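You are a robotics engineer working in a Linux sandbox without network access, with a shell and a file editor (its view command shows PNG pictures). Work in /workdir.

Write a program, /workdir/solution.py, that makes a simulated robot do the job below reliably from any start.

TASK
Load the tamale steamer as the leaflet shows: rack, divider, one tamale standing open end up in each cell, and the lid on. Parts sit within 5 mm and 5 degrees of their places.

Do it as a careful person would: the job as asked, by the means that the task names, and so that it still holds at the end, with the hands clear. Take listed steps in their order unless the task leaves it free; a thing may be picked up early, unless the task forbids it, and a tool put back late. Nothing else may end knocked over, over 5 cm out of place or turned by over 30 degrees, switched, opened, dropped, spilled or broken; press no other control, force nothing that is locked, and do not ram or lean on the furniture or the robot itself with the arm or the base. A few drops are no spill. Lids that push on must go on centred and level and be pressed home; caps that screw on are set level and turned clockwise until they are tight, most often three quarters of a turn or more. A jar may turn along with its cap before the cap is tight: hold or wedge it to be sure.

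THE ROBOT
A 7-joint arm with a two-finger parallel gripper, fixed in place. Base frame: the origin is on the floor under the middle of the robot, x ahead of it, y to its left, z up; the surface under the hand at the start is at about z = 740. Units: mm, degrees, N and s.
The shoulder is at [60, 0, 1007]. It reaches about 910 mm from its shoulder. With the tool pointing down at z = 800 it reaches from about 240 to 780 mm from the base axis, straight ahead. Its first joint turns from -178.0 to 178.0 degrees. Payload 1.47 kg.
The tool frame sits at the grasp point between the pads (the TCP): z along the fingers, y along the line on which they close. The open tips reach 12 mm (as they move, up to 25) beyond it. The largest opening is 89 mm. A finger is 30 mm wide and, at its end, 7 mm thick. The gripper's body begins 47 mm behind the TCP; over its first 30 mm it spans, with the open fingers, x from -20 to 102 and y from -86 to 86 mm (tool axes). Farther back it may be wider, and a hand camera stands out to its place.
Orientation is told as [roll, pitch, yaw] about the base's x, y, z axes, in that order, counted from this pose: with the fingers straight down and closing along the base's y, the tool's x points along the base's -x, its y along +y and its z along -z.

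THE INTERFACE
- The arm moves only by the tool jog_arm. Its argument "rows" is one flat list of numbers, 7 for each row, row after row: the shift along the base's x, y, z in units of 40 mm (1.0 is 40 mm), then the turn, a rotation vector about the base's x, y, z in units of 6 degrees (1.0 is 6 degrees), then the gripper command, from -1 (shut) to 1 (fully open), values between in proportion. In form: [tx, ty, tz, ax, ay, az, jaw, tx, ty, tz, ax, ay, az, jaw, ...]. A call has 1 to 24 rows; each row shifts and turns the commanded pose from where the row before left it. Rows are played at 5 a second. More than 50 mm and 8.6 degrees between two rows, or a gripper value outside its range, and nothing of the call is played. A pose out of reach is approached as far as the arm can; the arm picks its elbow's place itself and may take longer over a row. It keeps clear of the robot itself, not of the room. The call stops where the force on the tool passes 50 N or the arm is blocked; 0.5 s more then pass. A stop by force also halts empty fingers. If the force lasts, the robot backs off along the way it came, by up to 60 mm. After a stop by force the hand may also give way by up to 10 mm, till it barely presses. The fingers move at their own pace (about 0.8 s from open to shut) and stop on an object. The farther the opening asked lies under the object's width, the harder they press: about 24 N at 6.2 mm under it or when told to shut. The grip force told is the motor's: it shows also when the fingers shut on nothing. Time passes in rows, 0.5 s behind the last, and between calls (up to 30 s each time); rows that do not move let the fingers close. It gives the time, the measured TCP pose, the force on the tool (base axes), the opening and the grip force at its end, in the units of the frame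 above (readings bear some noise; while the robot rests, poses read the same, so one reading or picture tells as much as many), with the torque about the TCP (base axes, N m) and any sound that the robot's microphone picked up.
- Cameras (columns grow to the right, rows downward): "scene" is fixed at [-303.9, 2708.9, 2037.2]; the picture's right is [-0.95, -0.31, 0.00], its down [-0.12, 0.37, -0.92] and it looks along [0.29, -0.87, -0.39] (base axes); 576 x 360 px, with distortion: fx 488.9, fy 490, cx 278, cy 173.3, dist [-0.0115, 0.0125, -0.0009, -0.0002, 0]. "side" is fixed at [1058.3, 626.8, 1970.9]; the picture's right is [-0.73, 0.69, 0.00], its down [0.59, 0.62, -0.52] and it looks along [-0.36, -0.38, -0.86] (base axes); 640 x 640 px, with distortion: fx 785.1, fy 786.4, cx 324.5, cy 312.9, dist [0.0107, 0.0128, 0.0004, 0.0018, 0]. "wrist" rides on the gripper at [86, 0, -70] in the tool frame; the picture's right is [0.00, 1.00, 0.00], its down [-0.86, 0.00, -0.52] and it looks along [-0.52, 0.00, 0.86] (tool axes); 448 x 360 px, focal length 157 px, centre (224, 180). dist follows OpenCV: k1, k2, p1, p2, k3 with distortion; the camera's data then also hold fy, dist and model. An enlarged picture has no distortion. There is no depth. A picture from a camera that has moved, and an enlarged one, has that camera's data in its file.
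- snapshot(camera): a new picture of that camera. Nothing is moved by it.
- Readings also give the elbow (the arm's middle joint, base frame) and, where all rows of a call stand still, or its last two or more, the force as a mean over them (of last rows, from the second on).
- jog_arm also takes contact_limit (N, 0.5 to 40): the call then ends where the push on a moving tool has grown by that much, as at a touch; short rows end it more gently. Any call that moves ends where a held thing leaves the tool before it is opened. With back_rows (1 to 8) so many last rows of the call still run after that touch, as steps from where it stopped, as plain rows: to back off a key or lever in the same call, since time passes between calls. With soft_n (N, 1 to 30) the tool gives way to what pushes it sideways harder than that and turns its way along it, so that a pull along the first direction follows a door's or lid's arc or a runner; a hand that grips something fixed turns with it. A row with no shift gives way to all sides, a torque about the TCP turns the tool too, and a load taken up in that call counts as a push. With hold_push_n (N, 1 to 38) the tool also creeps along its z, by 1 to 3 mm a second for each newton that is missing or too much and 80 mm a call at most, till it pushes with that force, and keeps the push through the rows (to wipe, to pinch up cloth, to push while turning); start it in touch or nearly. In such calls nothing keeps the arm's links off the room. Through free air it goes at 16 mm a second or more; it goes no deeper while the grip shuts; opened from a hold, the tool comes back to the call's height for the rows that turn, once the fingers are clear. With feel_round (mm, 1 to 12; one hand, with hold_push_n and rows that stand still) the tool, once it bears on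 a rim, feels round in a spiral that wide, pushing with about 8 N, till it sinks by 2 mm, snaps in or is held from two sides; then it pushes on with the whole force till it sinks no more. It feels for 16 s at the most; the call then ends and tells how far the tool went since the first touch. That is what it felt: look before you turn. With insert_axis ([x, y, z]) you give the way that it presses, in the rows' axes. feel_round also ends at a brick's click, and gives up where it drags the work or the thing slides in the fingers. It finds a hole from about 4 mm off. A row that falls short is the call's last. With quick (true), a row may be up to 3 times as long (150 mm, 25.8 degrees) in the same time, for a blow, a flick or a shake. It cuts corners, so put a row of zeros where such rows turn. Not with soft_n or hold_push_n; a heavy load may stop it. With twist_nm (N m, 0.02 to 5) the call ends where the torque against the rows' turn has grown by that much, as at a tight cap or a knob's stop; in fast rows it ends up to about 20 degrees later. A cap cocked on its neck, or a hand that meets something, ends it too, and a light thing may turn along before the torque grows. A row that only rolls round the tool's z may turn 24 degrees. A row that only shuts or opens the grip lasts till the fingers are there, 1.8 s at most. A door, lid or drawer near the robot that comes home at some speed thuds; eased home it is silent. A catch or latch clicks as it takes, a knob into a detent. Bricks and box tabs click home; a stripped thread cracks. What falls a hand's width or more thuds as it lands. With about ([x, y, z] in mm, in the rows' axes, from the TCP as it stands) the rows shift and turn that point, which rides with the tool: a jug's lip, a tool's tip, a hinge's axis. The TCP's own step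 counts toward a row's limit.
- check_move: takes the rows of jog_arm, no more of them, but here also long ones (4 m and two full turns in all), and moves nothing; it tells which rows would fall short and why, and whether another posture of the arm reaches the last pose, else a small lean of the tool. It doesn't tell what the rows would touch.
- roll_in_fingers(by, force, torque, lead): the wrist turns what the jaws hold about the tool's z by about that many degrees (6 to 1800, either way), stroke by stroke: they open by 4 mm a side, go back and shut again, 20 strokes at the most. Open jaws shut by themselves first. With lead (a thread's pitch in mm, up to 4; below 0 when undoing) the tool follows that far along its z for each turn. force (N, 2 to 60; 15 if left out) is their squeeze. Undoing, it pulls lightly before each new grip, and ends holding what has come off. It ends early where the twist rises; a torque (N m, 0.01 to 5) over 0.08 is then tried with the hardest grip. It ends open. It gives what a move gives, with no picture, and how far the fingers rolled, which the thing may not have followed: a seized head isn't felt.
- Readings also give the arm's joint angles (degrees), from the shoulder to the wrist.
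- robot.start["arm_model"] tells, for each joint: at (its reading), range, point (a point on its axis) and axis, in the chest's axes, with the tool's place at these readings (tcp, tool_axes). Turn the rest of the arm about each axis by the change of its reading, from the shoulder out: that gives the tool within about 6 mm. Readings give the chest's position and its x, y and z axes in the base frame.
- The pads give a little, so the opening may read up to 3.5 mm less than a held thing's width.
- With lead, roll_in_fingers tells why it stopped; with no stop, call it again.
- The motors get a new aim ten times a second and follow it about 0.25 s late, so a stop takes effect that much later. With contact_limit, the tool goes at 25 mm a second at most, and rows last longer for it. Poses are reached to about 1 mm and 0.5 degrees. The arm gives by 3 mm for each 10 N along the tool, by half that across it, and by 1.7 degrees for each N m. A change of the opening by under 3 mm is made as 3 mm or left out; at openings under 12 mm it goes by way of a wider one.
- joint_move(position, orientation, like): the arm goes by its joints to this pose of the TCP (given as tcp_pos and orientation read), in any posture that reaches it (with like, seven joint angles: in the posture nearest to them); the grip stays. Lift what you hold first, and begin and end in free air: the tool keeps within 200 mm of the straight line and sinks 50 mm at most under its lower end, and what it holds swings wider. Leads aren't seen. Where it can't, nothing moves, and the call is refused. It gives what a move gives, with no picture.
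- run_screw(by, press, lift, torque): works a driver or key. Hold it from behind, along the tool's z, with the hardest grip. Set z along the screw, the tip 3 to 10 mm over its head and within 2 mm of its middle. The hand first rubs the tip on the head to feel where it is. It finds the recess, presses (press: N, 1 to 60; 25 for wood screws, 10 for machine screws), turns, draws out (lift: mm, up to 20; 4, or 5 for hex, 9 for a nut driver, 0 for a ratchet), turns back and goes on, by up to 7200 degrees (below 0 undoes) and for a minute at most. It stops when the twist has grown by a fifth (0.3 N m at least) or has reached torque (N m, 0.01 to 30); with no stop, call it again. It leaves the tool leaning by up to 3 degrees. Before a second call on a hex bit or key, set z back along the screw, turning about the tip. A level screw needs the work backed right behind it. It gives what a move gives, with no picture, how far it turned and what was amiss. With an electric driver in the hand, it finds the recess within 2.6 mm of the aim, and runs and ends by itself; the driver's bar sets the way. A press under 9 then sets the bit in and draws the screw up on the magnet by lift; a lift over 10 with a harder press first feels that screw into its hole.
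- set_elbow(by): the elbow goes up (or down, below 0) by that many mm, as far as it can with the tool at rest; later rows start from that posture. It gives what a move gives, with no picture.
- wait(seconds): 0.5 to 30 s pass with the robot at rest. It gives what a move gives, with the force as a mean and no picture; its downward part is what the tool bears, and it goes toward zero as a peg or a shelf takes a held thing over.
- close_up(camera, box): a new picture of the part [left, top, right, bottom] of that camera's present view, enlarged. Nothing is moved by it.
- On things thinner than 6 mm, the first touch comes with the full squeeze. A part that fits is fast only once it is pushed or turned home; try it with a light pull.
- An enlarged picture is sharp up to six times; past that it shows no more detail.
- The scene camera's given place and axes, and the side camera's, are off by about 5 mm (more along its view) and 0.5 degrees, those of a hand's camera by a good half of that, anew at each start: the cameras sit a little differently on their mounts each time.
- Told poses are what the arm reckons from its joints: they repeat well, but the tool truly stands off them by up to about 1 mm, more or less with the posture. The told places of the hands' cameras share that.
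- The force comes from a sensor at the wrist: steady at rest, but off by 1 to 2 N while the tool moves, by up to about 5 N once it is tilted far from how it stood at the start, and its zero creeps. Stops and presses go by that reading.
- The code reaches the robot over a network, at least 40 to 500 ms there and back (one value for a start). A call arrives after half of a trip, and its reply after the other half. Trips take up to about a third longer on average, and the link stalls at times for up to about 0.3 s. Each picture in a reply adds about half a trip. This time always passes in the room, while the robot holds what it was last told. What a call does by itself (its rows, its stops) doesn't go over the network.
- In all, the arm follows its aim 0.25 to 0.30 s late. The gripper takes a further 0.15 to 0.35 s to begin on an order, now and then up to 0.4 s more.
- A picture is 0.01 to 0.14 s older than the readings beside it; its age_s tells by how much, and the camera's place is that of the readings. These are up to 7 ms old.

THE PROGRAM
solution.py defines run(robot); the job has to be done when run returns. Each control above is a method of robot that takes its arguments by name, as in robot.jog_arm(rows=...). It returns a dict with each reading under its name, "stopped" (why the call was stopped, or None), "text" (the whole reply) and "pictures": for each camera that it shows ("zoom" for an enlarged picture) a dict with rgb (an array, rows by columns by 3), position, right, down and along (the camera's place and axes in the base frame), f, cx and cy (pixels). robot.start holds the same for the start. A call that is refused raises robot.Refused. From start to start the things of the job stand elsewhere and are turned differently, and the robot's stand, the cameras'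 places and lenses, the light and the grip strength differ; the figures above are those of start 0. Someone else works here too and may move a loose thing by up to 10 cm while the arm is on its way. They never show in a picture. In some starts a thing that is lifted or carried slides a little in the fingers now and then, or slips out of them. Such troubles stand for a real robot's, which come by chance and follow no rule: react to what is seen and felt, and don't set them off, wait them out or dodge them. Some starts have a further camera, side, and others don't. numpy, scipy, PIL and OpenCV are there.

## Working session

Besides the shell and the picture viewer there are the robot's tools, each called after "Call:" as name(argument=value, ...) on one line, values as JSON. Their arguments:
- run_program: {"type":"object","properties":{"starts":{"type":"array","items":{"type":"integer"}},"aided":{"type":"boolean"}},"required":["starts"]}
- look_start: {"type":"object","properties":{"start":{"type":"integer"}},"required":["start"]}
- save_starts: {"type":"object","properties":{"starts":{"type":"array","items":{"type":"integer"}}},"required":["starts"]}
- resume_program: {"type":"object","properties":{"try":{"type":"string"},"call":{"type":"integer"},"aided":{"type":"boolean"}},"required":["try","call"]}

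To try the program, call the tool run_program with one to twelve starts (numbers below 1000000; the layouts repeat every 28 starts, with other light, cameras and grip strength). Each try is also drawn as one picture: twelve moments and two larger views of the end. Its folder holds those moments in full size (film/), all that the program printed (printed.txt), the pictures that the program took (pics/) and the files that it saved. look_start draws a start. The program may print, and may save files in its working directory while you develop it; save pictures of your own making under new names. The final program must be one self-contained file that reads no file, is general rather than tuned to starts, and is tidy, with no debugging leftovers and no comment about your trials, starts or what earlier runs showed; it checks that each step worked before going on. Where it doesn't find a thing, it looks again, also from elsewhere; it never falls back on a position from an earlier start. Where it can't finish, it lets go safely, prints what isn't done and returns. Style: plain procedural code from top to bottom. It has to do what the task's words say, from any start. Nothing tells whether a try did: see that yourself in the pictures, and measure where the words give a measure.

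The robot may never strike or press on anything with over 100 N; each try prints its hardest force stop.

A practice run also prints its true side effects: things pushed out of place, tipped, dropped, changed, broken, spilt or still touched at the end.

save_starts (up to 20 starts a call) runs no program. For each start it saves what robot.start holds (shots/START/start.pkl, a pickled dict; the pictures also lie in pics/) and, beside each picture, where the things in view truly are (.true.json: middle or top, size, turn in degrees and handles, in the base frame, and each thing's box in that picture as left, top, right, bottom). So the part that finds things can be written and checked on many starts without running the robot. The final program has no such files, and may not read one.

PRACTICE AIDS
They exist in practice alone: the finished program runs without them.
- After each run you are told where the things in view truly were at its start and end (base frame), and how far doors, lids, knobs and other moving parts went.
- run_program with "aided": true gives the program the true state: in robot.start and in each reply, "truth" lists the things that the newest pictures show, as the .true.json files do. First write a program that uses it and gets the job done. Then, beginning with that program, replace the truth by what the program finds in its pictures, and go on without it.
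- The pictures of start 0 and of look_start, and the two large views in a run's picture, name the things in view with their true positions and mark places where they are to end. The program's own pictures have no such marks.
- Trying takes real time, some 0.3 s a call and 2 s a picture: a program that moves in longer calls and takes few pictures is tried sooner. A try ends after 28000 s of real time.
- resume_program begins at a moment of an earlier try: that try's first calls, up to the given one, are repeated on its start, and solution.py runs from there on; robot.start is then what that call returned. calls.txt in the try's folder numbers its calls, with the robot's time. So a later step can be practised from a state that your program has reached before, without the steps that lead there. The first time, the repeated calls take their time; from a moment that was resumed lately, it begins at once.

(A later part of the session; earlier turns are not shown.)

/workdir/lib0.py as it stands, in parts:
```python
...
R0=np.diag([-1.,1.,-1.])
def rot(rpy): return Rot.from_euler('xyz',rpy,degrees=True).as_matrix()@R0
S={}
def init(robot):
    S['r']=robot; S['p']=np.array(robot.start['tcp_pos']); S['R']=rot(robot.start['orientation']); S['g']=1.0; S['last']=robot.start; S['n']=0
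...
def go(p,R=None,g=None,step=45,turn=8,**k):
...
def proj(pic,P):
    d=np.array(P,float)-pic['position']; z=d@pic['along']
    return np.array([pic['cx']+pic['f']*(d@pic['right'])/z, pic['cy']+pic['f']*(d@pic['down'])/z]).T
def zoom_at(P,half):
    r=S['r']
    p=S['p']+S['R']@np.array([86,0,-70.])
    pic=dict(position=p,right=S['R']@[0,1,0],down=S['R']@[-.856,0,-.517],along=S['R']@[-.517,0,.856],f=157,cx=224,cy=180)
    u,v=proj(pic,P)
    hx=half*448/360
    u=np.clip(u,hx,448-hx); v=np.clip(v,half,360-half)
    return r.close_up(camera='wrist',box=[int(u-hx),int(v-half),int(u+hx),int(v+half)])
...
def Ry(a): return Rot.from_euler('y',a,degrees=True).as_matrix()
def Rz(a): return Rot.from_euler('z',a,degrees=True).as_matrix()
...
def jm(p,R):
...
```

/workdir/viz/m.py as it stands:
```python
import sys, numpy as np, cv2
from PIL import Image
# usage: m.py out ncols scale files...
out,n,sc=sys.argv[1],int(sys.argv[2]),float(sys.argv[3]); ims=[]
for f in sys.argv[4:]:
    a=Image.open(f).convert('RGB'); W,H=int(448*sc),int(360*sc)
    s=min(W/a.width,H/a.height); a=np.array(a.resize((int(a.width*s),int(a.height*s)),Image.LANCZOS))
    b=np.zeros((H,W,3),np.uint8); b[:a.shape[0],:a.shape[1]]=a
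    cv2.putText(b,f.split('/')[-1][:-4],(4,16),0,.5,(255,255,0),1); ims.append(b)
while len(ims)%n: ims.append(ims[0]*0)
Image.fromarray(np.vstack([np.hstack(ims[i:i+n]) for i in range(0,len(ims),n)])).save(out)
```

View /workdir/viz/a.png

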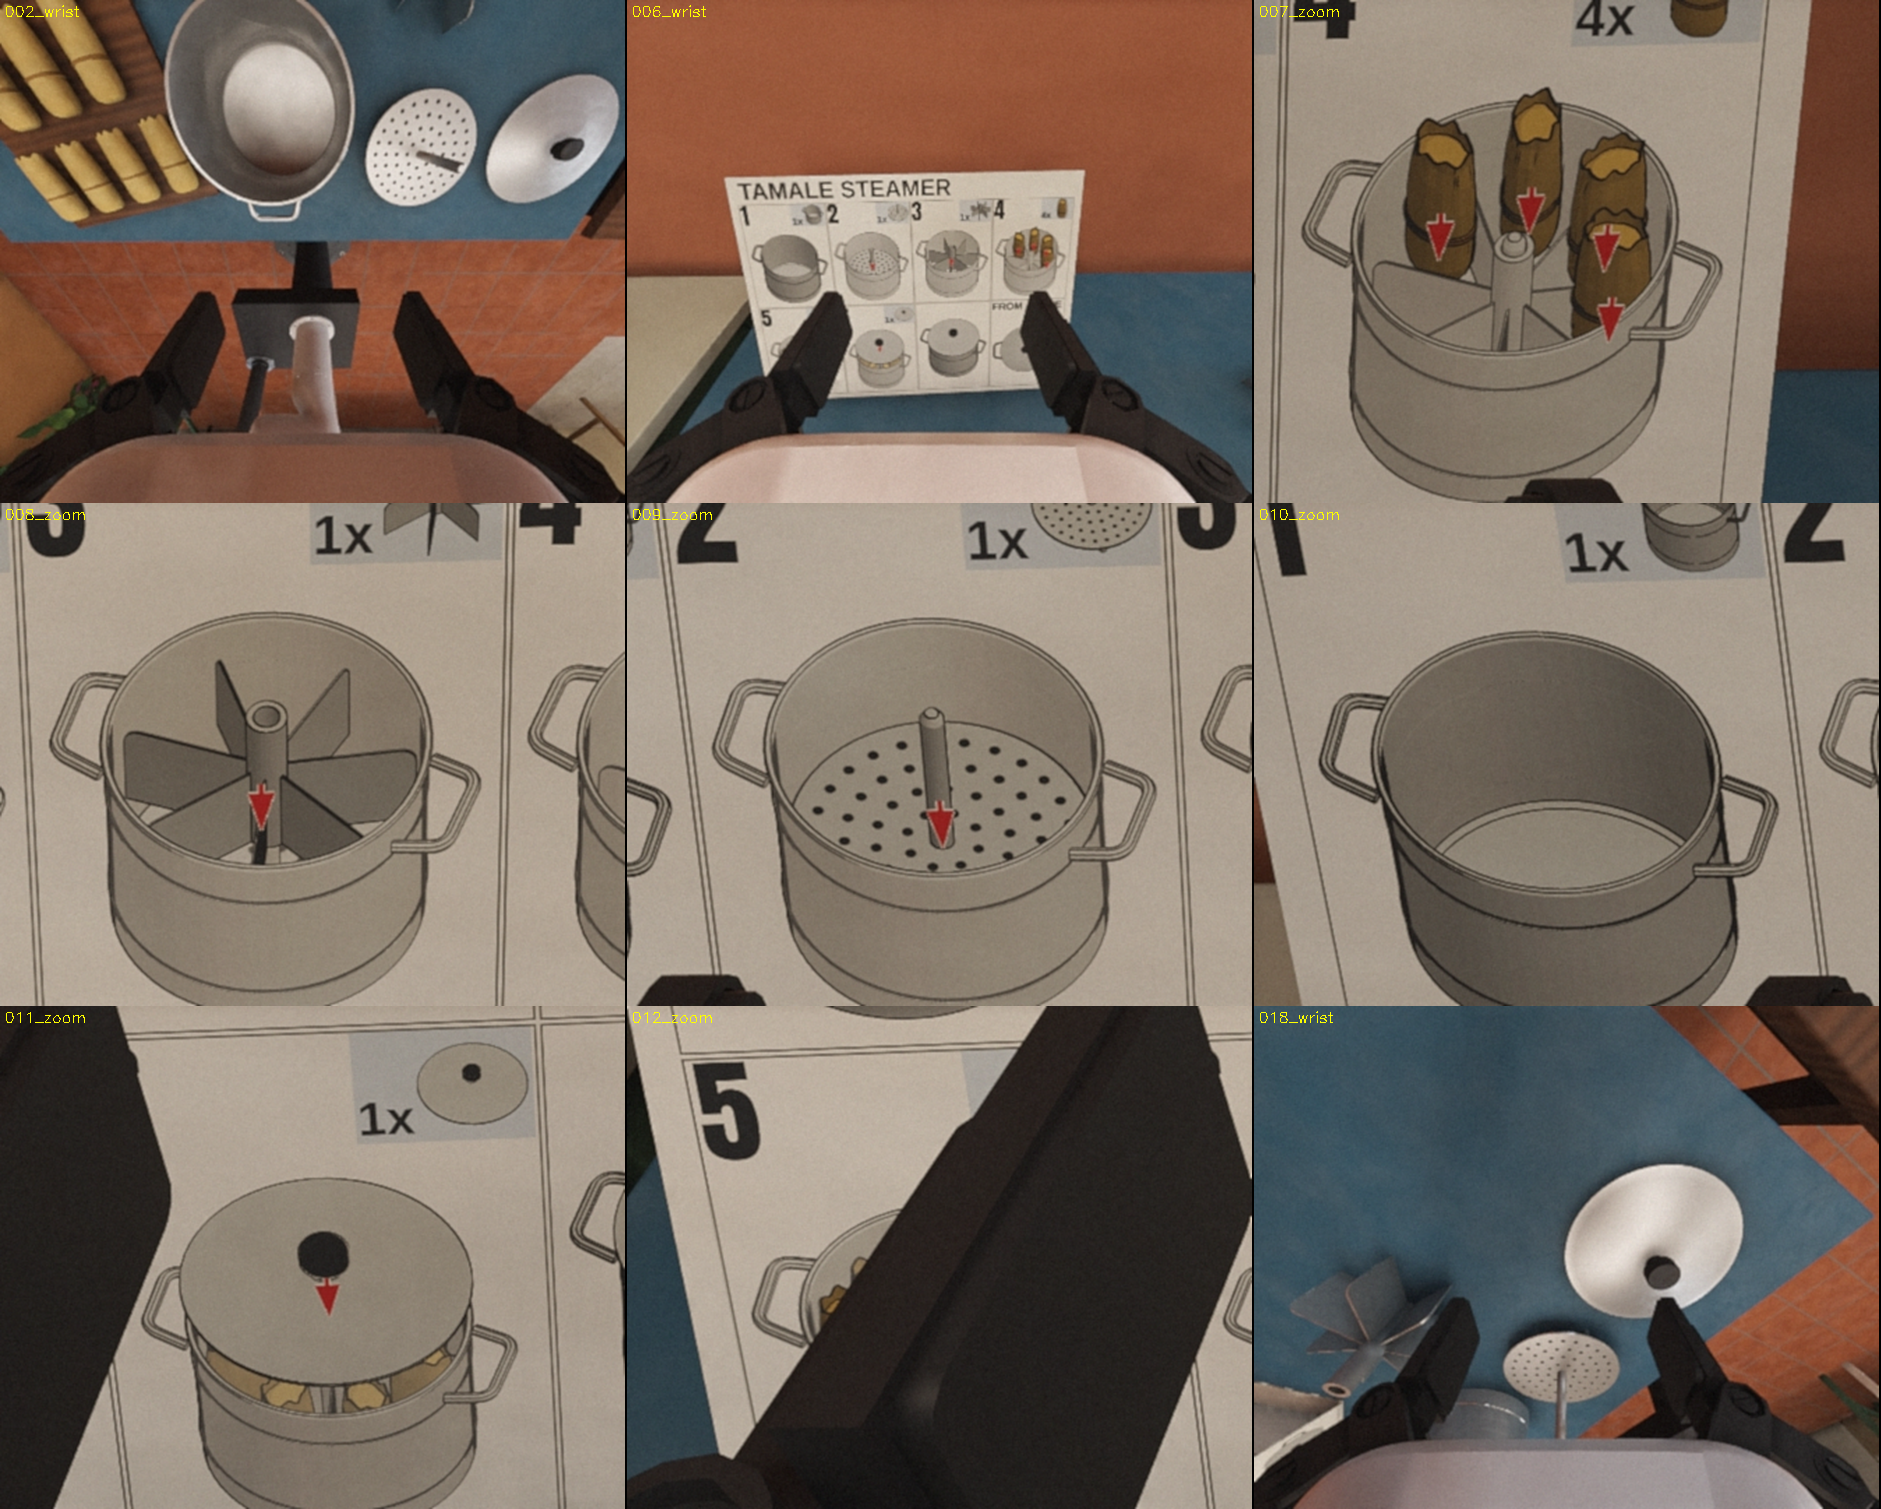

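```bash
cd /workdir; cat >> lib0.py <<'E'
def G(w): return float(np.clip(w/88.8*2-1,-1,1))
def grip(w,n=4):
    r=S['r'].jog_arm(rows=[0,0,0,0,0,0,G(w)]*n); S['g']=G(w); S['last']=r
    print('grip',w,'->',r['grip_width'],r['finger_force'],r['wrist_force'],r['moment'],r['time_s']); return r
def szoom(P,half=30,cam='scene'):
    pic=S['r'].start['pictures'][cam]; u,v=proj(pic,P); H,W=pic['rgb'].shape[:2]; hx=half*W/H
    u=np.clip(u,hx,W-hx); v=np.clip(v,half,H-half)
    return S['r'].close_up(camera=cam,box=[int(u-hx),int(v-half),int(u+hx),int(v+half)])
def show(r,name=''):
    for t in r['truth']:
        if name in t['name']: print('   ',t['name'],t['centre'],t['size'],t['yaw'],t['tilt'],t['foot_top_z'])
E
cat > solution.py <<'E'
exec(open('/workdir/lib0.py').read())
def run(robot):
    init(robot)
    D=rot([0,0,180])
    R=Rz(13)@Ry(5)@D
    a=Rz(13)@[1,0,0]
    c=np.array([663,308,778.])
    jm([600,280,1000],R)
    go(c+[0,0,80],R,g=G(66))
    r=robot.snapshot(camera='wrist')
    go(c,R,step=20)
    r=robot.snapshot(camera='wrist')
    for w in (52,49,46,43): grip(w)
    go(c+[0,0,120],R,step=20)
    r=robot.wait(seconds=1); print(r['text'])
    r=robot.snapshot(camera='wrist'); show(r,'husk')
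    zoom_at(S['p'],90)
    R2=Rz(28)@Ry(-85)@D
    go(c+[0,0,130],R2)
    r=robot.snapshot(camera='wrist'); show(r,'husk')
    szoom(S['p'],60)
    szoom(S['p']+[0,0,-10],30)
    go([663,308,752+57+12],R2)
    r=go([663,308,752+57-5],R2,contact_limit=3); print(r['text'])
    r=robot.snapshot(camera='wrist'); show(r,'husk')
    grip(70)
    go(S['p']-R2[:,2]*70,R2,step=20)
    r=robot.snapshot(camera='wrist'); show(r,'husk')
    zoom_at([663,308,810],70)
    szoom([663,308,810],30)
    robot.wait(seconds=5)
    r=robot.snapshot(camera='wrist'); show(r,'husk')
E
```

```text
(no output)
```

Call:
run_program(starts=[8], aided=true)

```text
start 8: the program ran to its end; ended at 36 s after 27 calls; force stops 0; side effects: none; picture: runs/006_start8/film.png
truly, at the start (base frame, mm): steamer pot middle [585.0, 50.0, 819.0], turned 0.0 degrees; steamer rack middle [531.0, -184.0, 814.0], turned -90.0 degrees; steamer divider middle [772.0, -170.0, 796.0], turned -94.0 degrees; husk tamale middle [474.0, 463.0, 768.0], turned -77.0 degrees; husk tamale middle [492.0, 388.0, 768.0], turned -77.0 degrees; husk tamale middle [510.0, 312.0, 768.0], turned -77.0 degrees; husk tamale middle [528.0, 236.0, 768.0], turned -77.0 degrees; husk tamale middle [627.0, 460.0, 768.0], turned -77.0 degrees; husk tamale middle [645.0, 384.0, 768.0], turned -77.0 degrees; husk tamale middle [663.0, 308.0, 768.0], turned -77.0 degrees; steamer lid middle [540.0, -410.0, 766.0], turned 93.0 degrees
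truly, at the end (base frame, mm): steamer pot middle [585.0, 50.0, 819.0], turned 0.0 degrees; steamer rack middle [531.0, -184.0, 814.0], turned -90.0 degrees; steamer divider middle [772.0, -170.0, 796.0], turned -94.0 degrees; husk tamale middle [475.0, 464.0, 768.0], turned -76.0 degrees; husk tamale middle [493.0, 389.0, 768.0], turned -76.0 degrees; husk tamale middle [512.0, 313.0, 768.0], turned -76.0 degrees; husk tamale middle [530.0, 237.0, 768.0], turned -76.0 degrees; husk tamale middle [628.0, 462.0, 768.0], turned -76.0 degrees; husk tamale middle [646.0, 386.0, 768.0], turned -76.0 degrees; husk tamale middle [669.0, 311.0, 809.0], turned -62.0 degrees; steamer lid middle [540.0, -410.0, 766.0], turned 93.0 degrees; tamale board middle [575.0, 369.0, 746.0], turned -76.0 degrees; steamer leaflet middle [927.0, 360.0, 873.0], turned -88.0 degrees
os: [660.9, 307.8, 838.1]
orientation: [1.8, 85.4, -150.2]
wrist_force: [-2.4, 2.3, -1.4]
moment: [0.0, -0.06, -0.49]
grip_width: 44.9
finger_force: 4.3
joint angles: [35.9, 61.7, -11.7, 108.0, 1.5, -74.3, 9.9]
elbow: [295.0, 156.9, 1100.0]
joints allow a turn about the tool's z of: [270.0, -270.0]
the wrist leant on something, up to 37 N
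chest position: [-0.2, -0.1, 1007.0]
chest axes: [[1.0, 0.0, 0.0001], [0.0, 1.0, 0.0001], [-0.0001, -0.0001, 1.0]]
stops so far: 2
stopped in row 2: the arm was blocked (hand on something outside); the commanded pose is now the measured one
    husk tamale [475.0, 464.0, 768.0] [47.0, 33.0, 114.0] -76.0 90 [752.0, 785.0]
    husk tamale [493.0, 389.0, 768.0] [47.0, 33.0, 114.0] -76.0 90 [752.0, 785.0]
    husk tamale [512.0, 313.0, 768.0] [47.0, 33.0, 114.0] -76.0 90 [752.0, 785.0]
    husk tamale [530.0, 237.0, 768.0] [47.0, 33.0, 114.0] -76.0 90 [752.0, 785.0]
    husk tamale [628.0, 462.0, 768.0] [47.0, 33.0, 114.0] -76.0 90 [752.0, 785.0]
    husk tamale [646.0, 386.0, 768.0] [47.0, 33.0, 114.0] -76.0 90 [752.0, 785.0]
    husk tamale [669.0, 312.0, 838.0] [47.0, 33.0, 114.0] -62.0 0 [780.0, 895.0]
grip 70 -> 69.6 0.0 [-2.4, 2.4, -0.4] [0.01, -0.07, -0.5] 28.1
go [599. 275. 844.] -> [599.3, 275.0, 842.9] [-0.2, 84.7, -152.2] [-2.5, 2.1, -0.6] 69.6 [36.5, 56.0, -11.4, 124.0, 1.3, -84.0, 9.5] []
    husk tamale [475.0, 464.0, 768.0] [47.0, 33.0, 114.0] -76.0 90 [752.0, 785.0]
    husk tamale [493.0, 389.0, 768.0] [47.0, 33.0, 114.0] -76.0 90 [752.0, 785.0]
    husk tamale [512.0, 313.0, 768.0] [47.0, 33.0, 114.0] -76.0 90 [752.0, 785.0]
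    husk tamale [530.0, 237.0, 768.0] [47.0, 33.0, 114.0] -76.0 90 [752.0, 785.0]
    husk tamale [628.0, 462.0, 768.0] [47.0, 33.0, 114.0] -76.0 90 [752.0, 785.0]
    husk tamale [646.0, 386.0, 768.0] [47.0, 33.0, 114.0] -76.0 90 [752.0, 785.0]
    husk tamale [669.0, 311.0, 809.0] [47.0, 33.0, 114.0] -62.0 0 [752.0, 866.0]
    husk tamale [475.0, 464.0, 768.0] [47.0, 33.0, 114.0] -76.0 90 [752.0, 785.0]
    husk tamale [493.0, 389.0, 768.0] [47.0, 33.0, 114.0] -76.0 90 [752.0, 785.0]
    husk tamale [512.0, 313.0, 768.0] [47.0, 33.0, 114.0] -76.0 90 [752.0, 785.0]
    husk tamale [530.0, 237.0, 768.0] [47.0, 33.0, 114.0] -76.0 90 [752.0, 785.0]
    husk tamale [628.0, 462.0, 768.0] [47.0, 33.0, 114.0] -76.0 90 [752.0, 785.0]
    husk tamale [646.0, 386.0, 768.0] [47.0, 33.0, 114.0] -76.0 90 [752.0, 785.0]
    husk tamale [669.0, 311.0, 809.0] [47.0, 33.0, 114.0] -62.0 0 [752.0, 866.0]
```

```bash
cd /workdir; grep -v husk runs/006_start8/printed.txt | head -70; python3 viz/m.py viz/a.png 4 1.05 $(ls runs/006_start8/pics/*.png | sed -n 3,18p)
```

```text
jm [ 600.  280. 1000.] [27. 33.  0. 65.  1. 87. 14.] 0.0 -> [599.8, 280.4, 999.9] [0.0, -5.2, -166.7] [26.7, 33.1, 0.5, 65.0, 0.9, 86.9, 13.7] None 3.7
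go [663. 308. 858.] -> [663.3, 307.6, 859.2] [-0.1, -4.9, -167.3] [0.1, 0.6, 0.0] 66.0 [26.3, 55.4, 0.6, 50.3, 0.8, 78.9, 13.7] []
go [663. 308. 778.] -> [662.9, 308.1, 777.9] [0.0, -4.9, -167.3] [0.1, 0.1, 0.2] 66.0 [26.3, 59.8, 0.7, 56.0, 0.7, 69.0, 13.7] []
grip 52 -> 52.0 0.1 [0.3, 0.2, 0.1] [-0.03, 0.04, 0.0] 10.6
grip 49 -> 48.8 0.2 [0.2, 0.4, 0.1] [-0.05, 0.03, 0.0] 12.0
grip 46 -> 46.0 0.4 [0.3, 0.3, 0.2] [-0.02, 0.04, 0.0] 13.4
grip 43 -> 45.1 4.0 [0.2, 0.3, 0.6] [-0.03, 0.04, 0.0] 15.1
go [663. 308. 898.] -> [662.9, 307.6, 897.6] [0.2, -5.0, -166.5] [0.2, 0.2, -0.6] 44.9 [26.4, 55.6, 0.8, 43.7, 0.3, 85.6, 13.4] []
time_s: 18.8
tcp_pos: [662.8, 307.5, 897.4]
orientation: [0.2, -5.0, -166.5]
wrist_force: [0.3, 0.2, -0.9]
mean force: [0.26, 0.3, -0.8]
moment: [-0.02, 0.04, 0.01]
grip_width: 44.9
finger_force: 4.3
joint angles: [26.4, 55.7, 0.8, 43.7, 0.3, 85.6, 13.4]
elbow: [302.9, 121.1, 1129.0]
chest position: [-0.1, 0.0, 1007.0]
chest axes: [[1.0, 0.0, 0.0], [0.0, 1.0, 0.0], [0.0, 0.0, 1.0]]
go [663. 308. 908.] -> [662.4, 307.6, 907.8] [-4.0, 85.0, -156.0] [-2.5, 2.4, -1.4] 44.9 [37.3, 49.6, -13.6, 115.3, -0.6, -69.1, 10.8] []
STOP stopped in row 2: the arm was blocked (hand on something outside); the commanded pose is now the measured one
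go [663 308 821] -> [658.4, 307.5, 849.5] [1.6, 84.8, -150.4] [-2.2, 2.6, -1.0] 44.9 [36.3, 59.1, -12.0, 110.4, 1.2, -73.5, 10.0] []
STOP stopped in row 2: the arm was blocked (hand on something outside); the commanded pose is now the measured one
go [663 308 804] -> [660.9, 307.8, 838.1] [1.8, 85.4, -150.2] [-2.4, 2.3, -1.4] 44.9 [35.9, 61.7, -11.7, 108.0, 1.5, -74.3, 9.9] []
time_s: 26.2
tcp_pos: [660.9, 307.8, 838.1]
orientation: [1.8, 85.4, -150.2]
wrist_force: [-2.4, 2.3, -1.4]
moment: [0.0, -0.06, -0.49]
grip_width: 44.9
finger_force: 4.3
joint angles: [35.9, 61.7, -11.7, 108.0, 1.5, -74.3, 9.9]
elbow: [295.0, 156.9, 1100.0]
joints allow a turn about the tool's z of: [270.0, -270.0]
the wrist leant on something, up to 37 N
chest position: [-0.2, -0.1, 1007.0]
chest axes: [[1.0, 0.0, 0.0001], [0.0, 1.0, 0.0001], [-0.0001, -0.0001, 1.0]]
stops so far: 2
stopped in row 2: the arm was blocked (hand on something outside); the commanded pose is now the measured one
grip 70 -> 69.6 0.0 [-2.4, 2.4, -0.4] [0.01, -0.07, -0.5] 28.1
go [599. 275. 844.] -> [599.3, 275.0, 842.9] [-0.2, 84.7, -152.2] [-2.5, 2.1, -0.6] 69.6 [36.5, 56.0, -11.4, 124.0, 1.3, -84.0, 9.5] []
```

View /workdir/viz/a.png

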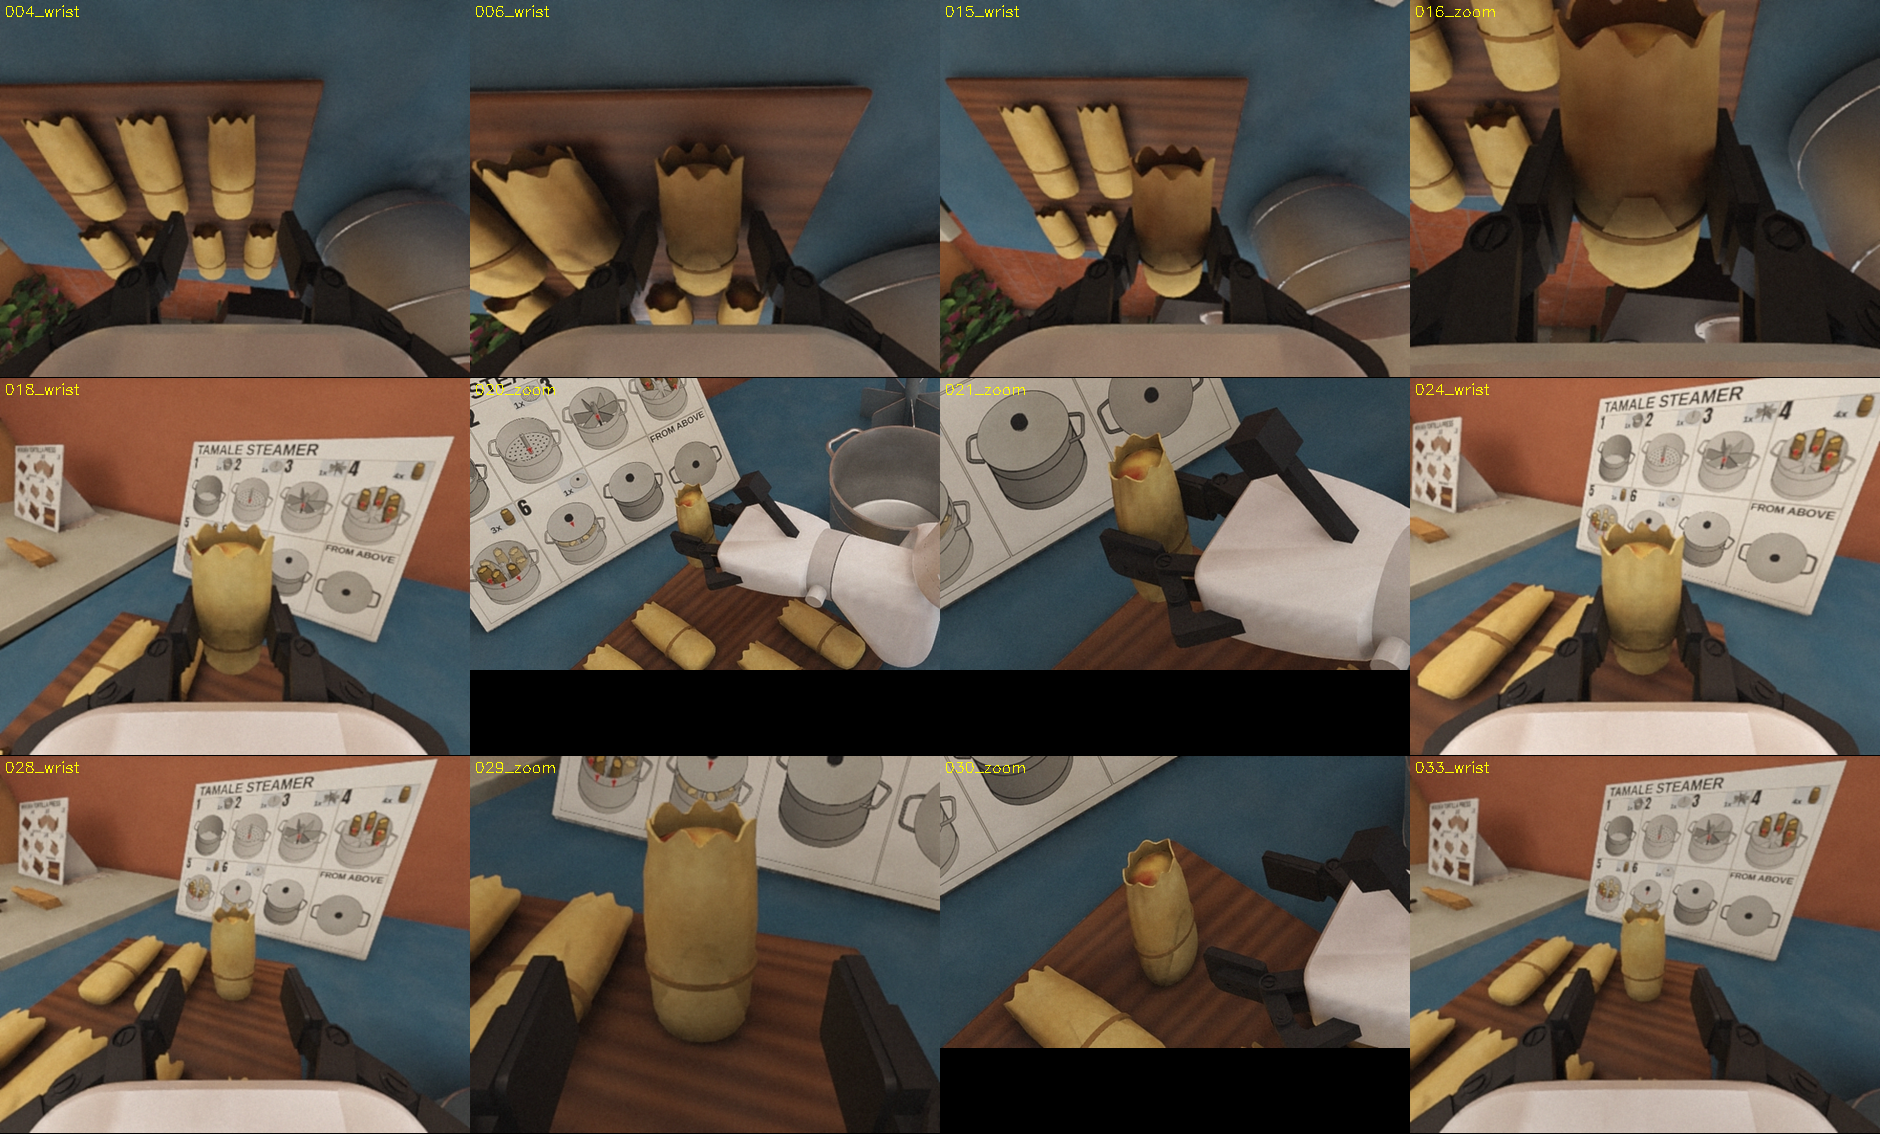

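View /workdir/runs/006_start8/film.png

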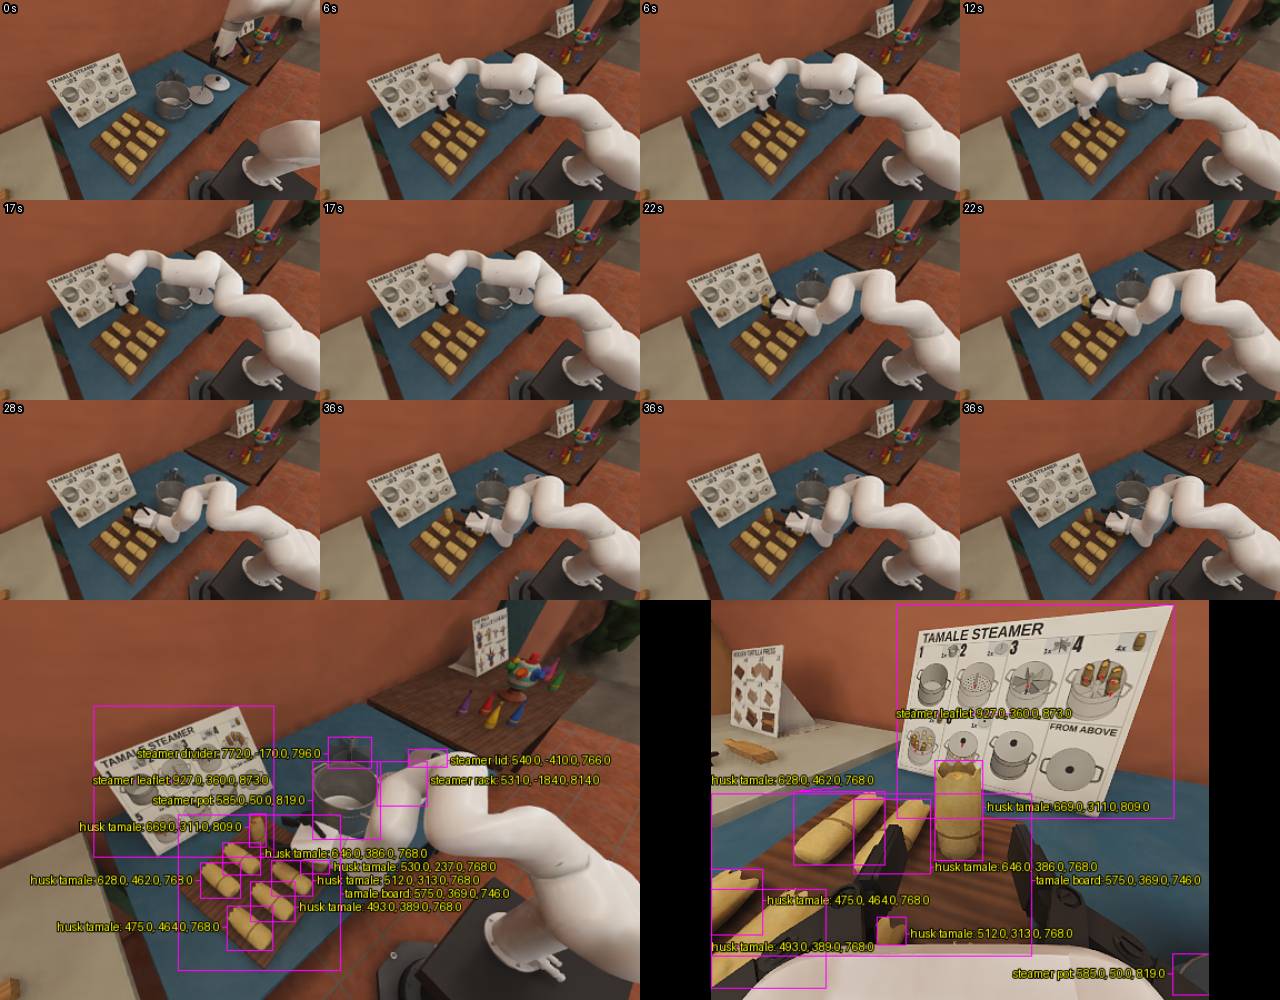

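```bash
cd /workdir; cat >> lib0.py <<'E'
LOG=[]
def keep(tag,r):
    for k,p in r['pictures'].items():
        LOG.append(dict(tag=tag,pic=p,p=np.array(S['last']['tcp_pos']),R=rot(S['last']['orientation']),w=S['last']['grip_width'],q=S['last']['joint angles'],truth=r.get('truth')))
    return r
def dump(): pickle.dump(LOG,open('log.pkl','wb'))
def look_at(P,az,tilt,dist):
    """tool pose whose camera axis passes through P; tilt = camera axis angle from vertical"""
    R=Rz(az)@Ry(31.14-tilt)@R0
    along=R@[-.517,0,.856]
    return np.array(P)-along*dist-R@[86,0,-70.],R
E
cat > solution.py <<'E'
exec(open('/workdir/lib0.py').read())
def run(robot):
    init(robot)
    sc=robot.start['pictures']['scene']
    P=sc['position']+sc['along']*520-sc['right']*110
    z=-sc['right']
    for x in (-sc['along'],-sc['down']):
        R=np.array([x,np.cross(z,x),z]).T
        jm(P,R)
        for w in (88.8,62,35):
            grip(w,6)
            keep('hand%d'%w,szoom(S['p']-z*40,45))
        keep('handall',szoom(S['p']-z*130,110))
    grip(88.8)
    for name,P,d in (('rack',[531,-184,775],300),('pot',[585,50,880],270)):
        for az,tilt in ((0,20),(90,25),(180,15),(-90,25)):
            p,R=look_at(P,az,tilt,d)
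            jm(p,R); keep(name,zoom_at(P,80))
    for name,P,d,views in (('div',[772,-170,790],300,((0,35),(40,55))),('lid',[540,-410,770],260,((0,20),(-90,30))),('tam',[510,312,768],210,((13,0),(13,35),(193,30),(103,35)))):
        for az,tilt in views:
            p,R=look_at(P,az,tilt,d)
            jm(p,R); keep(name,zoom_at(P,70))
    dump()
E
```

```text
(no output)
```

Call:
run_program(starts=[8], aided=true)

```text
start 8: the program ran to its end; ended at 81 s after 49 calls; force stops 0; side effects: none; picture: runs/007_start8/film.png
truly, at the start (base frame, mm): steamer pot middle [585.0, 50.0, 819.0], turned 0.0 degrees; steamer rack middle [531.0, -184.0, 814.0], turned -90.0 degrees; steamer divider middle [772.0, -170.0, 796.0], turned -94.0 degrees; husk tamale middle [474.0, 463.0, 768.0], turned -77.0 degrees; husk tamale middle [492.0, 388.0, 768.0], turned -77.0 degrees; husk tamale middle [510.0, 312.0, 768.0], turned -77.0 degrees; husk tamale middle [528.0, 236.0, 768.0], turned -77.0 degrees; husk tamale middle [627.0, 460.0, 768.0], turned -77.0 degrees; husk tamale middle [645.0, 384.0, 768.0], turned -77.0 degrees; husk tamale middle [663.0, 308.0, 768.0], turned -77.0 degrees; steamer lid middle [540.0, -410.0, 766.0], turned 93.0 degrees
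truly, at the end (base frame, mm): steamer pot middle [444.0, 145.0, 819.0], turned 100.0 degrees; steamer rack middle [531.0, -184.0, 814.0], turned -90.0 degrees; steamer divider middle [772.0, -170.0, 796.0], turned -94.0 degrees; husk tamale middle [464.0, 533.0, 769.0], turned -82.0 degrees; husk tamale middle [470.0, 452.0, 768.0], turned -83.0 degrees; husk tamale middle [480.0, 368.0, 768.0], turned -83.0 degrees; husk tamale middle [484.0, 300.0, 768.0], turned -82.0 degrees; husk tamale middle [616.0, 503.0, 768.0], turned -86.0 degrees; husk tamale middle [620.0, 426.0, 768.0], turned -84.0 degrees; husk tamale middle [626.0, 347.0, 768.0], turned -83.0 degrees; tamale board middle [547.0, 429.0, 746.0], turned -88.0 degrees; steamer leaflet middle [927.0, 360.0, 873.0], turned -88.0 degrees
.2, 0.1] [-17.4, 9.5, -3.9, 103.0, -3.3, 78.0, 159.7] None 28.4
jm [ 531. -233.  968.] [-24.   9.  -0. 107.  -6.  62.  69.] 0.1 -> [530.5, -232.8, 968.6] [-0.3, 6.0, 89.9] [-23.4, 8.4, -0.9, 107.2, -6.0, 61.8, 68.5] None 31.2
jm [ 545. -184.  974.] [-23.  -1.  -0. 122.   9.  45. -28.] 0.0 -> [545.6, -184.2, 973.8] [0.0, 16.3, -179.9] [-25.5, -0.8, 2.6, 121.6, 8.9, 44.5, -28.4] None 34.0
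jm [ 531. -135.  968.] [ -19.    5.    0.  110.    6.   67. -111.] 0.1 -> [531.4, -135.6, 967.8] [0.0, 6.2, -89.8] [-23.6, 5.5, 5.3, 110.1, 5.8, 66.5, -111.0] None 36.7
jm [ 564.   50. 1048.] [   5.   16.    0.   82.    1.   93. -175.] 0.2 -> [563.7, 50.3, 1048.5] [0.1, 11.1, 0.1] [4.5, 15.5, 0.8, 82.4, 0.9, 93.1, -174.9] None 38.9
jm [ 585.   14. 1046.] [ 4.  9. -0. 93. -6. 79. 95.] 0.1 -> [585.1, 13.7, 1046.3] [0.1, 6.1, 90.0] [7.9, 9.5, -4.1, 92.4, -5.5, 78.7, 95.0] None 45.2
jm [ 592.   50. 1050.] [  6.  -2.  -0. 110.  -2.  55.   7.] 0.0 -> [592.1, 50.2, 1049.5] [0.1, 16.1, 180.0] [6.2, -1.7, -0.2, 110.3, -2.1, 55.4, 7.0] None 47.9
jm [ 585.   86. 1046.] [  6.  10.   0.  92.   6.  77. -85.] 0.1 -> [585.2, 85.8, 1046.1] [0.1, 6.3, -90.2] [3.8, 9.7, 3.1, 92.5, 5.8, 77.0, -84.2] None 50.7
jm [ 690. -170.  972.] [-16.  35.   0.  69.   1.  73. 164.] 0.2 -> [690.3, -170.3, 971.6] [-0.1, -3.7, -0.1] [-14.6, 34.8, -1.3, 68.7, 1.7, 72.9, 164.1] None 56.6
jm [ 666. -259.  933.] [-33.  33.   4.  82.  23.  59.  99.] 0.1 -> [665.6, -259.0, 933.2] [0.2, -23.7, 40.0] [-33.0, 32.7, 4.2, 81.7, 23.4, 59.3, 99.5] None 58.8
jm [ 522. -410.  929.] [-38.  40.  -1.  65.  -6.  83. 142.] 0.2 -> [521.9, -410.2, 929.8] [0.1, 10.8, -0.1] [-36.9, 39.7, -3.5, 65.6, -4.6, 83.1, 141.2] None 60.7
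jm [ 540. -365.  923.] [ -38.   28.    0.   86.    1.   67. -128.] 0.1 -> [540.0, -364.5, 923.1] [-0.2, 1.0, -90.1] [-38.8, 28.4, 1.7, 85.6, -0.1, 66.8, -127.2] None 66.9
jm [546. 320. 874.] [  29.   66.    2.   29.    8.  114. -162.] 0.2 -> [547.2, 318.7, 874.0] [0.0, 31.2, 13.0] [28.1, 66.7, 4.2, 28.4, 5.8, 114.8, -161.1] None 70.0
jm [481. 305. 876.] [  37.   13.   -0.  117.   -2.   46. -155.] 0.2 -> [482.0, 303.9, 876.1] [0.0, -3.8, 13.0] [34.3, 13.2, 2.1, 117.2, -2.8, 46.2, -154.8] None 72.7
jm [530. 317. 878.] [ 34.  23.  -0. 102.  -0.  54.  21.] 0.0 -> [530.4, 316.7, 878.7] [0.0, 1.3, -167.1] [35.1, 22.6, -1.0, 102.5, -0.1, 53.7, 21.2] None 77.9
jm [517. 283. 876.] [ 30.  18.   0. 110.   5.  51. 105.] 0.1 -> [516.8, 283.0, 876.2] [-0.2, -3.8, 102.7] [31.2, 17.5, -0.8, 110.5, 4.9, 50.8, 104.7] None 80.5
```

```bash
cd /workdir; ls runs/007_start8; head -16 runs/007_start8/printed.txt; python3 viz/m.py viz/a.png 3 1.4 $(ls runs/007_start8/pics/*.png | sed -n 3,10p);  python3 viz/m.py viz/b.png 4 1.05 $(ls runs/007_start8/pics/*.png | sed -n 11,30p)
```

```text
calls.txt
film
film.png
log.pkl
pics
printed.txt
solution.py
jm [ 565.  356. 1076.] [ 23.  21.   0. 129. -31. -64. -28.] 0.0 -> [564.9, 357.3, 1076.7] [89.8, 47.1, -39.9] [82.2, 64.4, -85.2, 121.8, -18.9, -86.0, 30.1] None 4.7
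grip 88.8 -> 88.8 0.1 [-2.3, 3.0, -0.6] [0.08, -0.05, -0.58] 6.6
grip 62 -> 61.9 0.1 [-2.3, 2.9, -0.6] [0.08, -0.05, -0.56] 9.1
grip 35 -> 34.8 0.1 [-2.2, 3.0, -0.6] [0.09, -0.05, -0.57] 11.7
jm [ 565.  356. 1076.] [ 23.  21.   0. 129. -31. -64.  62.] 0.1 -> [565.3, 356.3, 1076.0] [-89.9, 43.0, 140.4] [21.8, 21.4, 1.3, 128.7, -31.0, -63.4, 61.5] None 14.5
grip 88.8 -> 88.8 0.1 [-2.4, 2.8, -0.6] [0.08, -0.03, -0.56] 17.1
grip 62 -> 61.9 0.2 [-2.5, 2.8, -0.7] [0.08, -0.05, -0.57] 19.7
grip 35 -> 34.8 0.1 [-2.5, 2.7, -0.7] [0.09, -0.05, -0.57] 22.5
grip 88.8 -> 88.8 0.1 [-2.5, 2.8, -0.6] [0.08, -0.05, -0.58] 24.8
jm [ 499. -184.  972.] [-21.   9.  -0. 103.  -4.  78. 160.] 0.2 -> [499.0, -184.4, 972.0] [0.2, 11.2, 0.1] [-17.4, 9.5, -3.9, 103.0, -3.3, 78.0, 159.7] None 28.4
jm [ 531. -233.  968.] [-24.   9.  -0. 107.  -6.  62.  69.] 0.1 -> [530.5, -232.8, 968.6] [-0.3, 6.0, 89.9] [-23.4, 8.4, -0.9, 107.2, -6.0, 61.8, 68.5] None 31.2
jm [ 545. -184.  974.] [-23.  -1.  -0. 122.   9.  45. -28.] 0.0 -> [545.6, -184.2, 973.8] [0.0, 16.3, -179.9] [-25.5, -0.8, 2.6, 121.6, 8.9, 44.5, -28.4] None 34.0
jm [ 531. -135.  968.] [ -19.    5.    0.  110.    6.   67. -111.] 0.1 -> [531.4, -135.6, 967.8] [0.0, 6.2, -89.8] [-23.6, 5.5, 5.3, 110.1, 5.8, 66.5, -111.0] None 36.7
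jm [ 564.   50. 1048.] [   5.   16.    0.   82.    1.   93. -175.] 0.2 -> [563.7, 50.3, 1048.5] [0.1, 11.1, 0.1] [4.5, 15.5, 0.8, 82.4, 0.9, 93.1, -174.9] None 38.9
jm [ 585.   14. 1046.] [ 4.  9. -0. 93. -6. 79. 95.] 0.1 -> [585.1, 13.7, 1046.3] [0.1, 6.1, 90.0] [7.9, 9.5, -4.1, 92.4, -5.5, 78.7, 95.0] None 45.2
jm [ 592.   50. 1050.] [  6.  -2.  -0. 110.  -2.  55.   7.] 0.0 -> [592.1, 50.2, 1049.5] [0.1, 16.1, 180.0] [6.2, -1.7, -0.2, 110.3, -2.1, 55.4, 7.0] None 47.9
```

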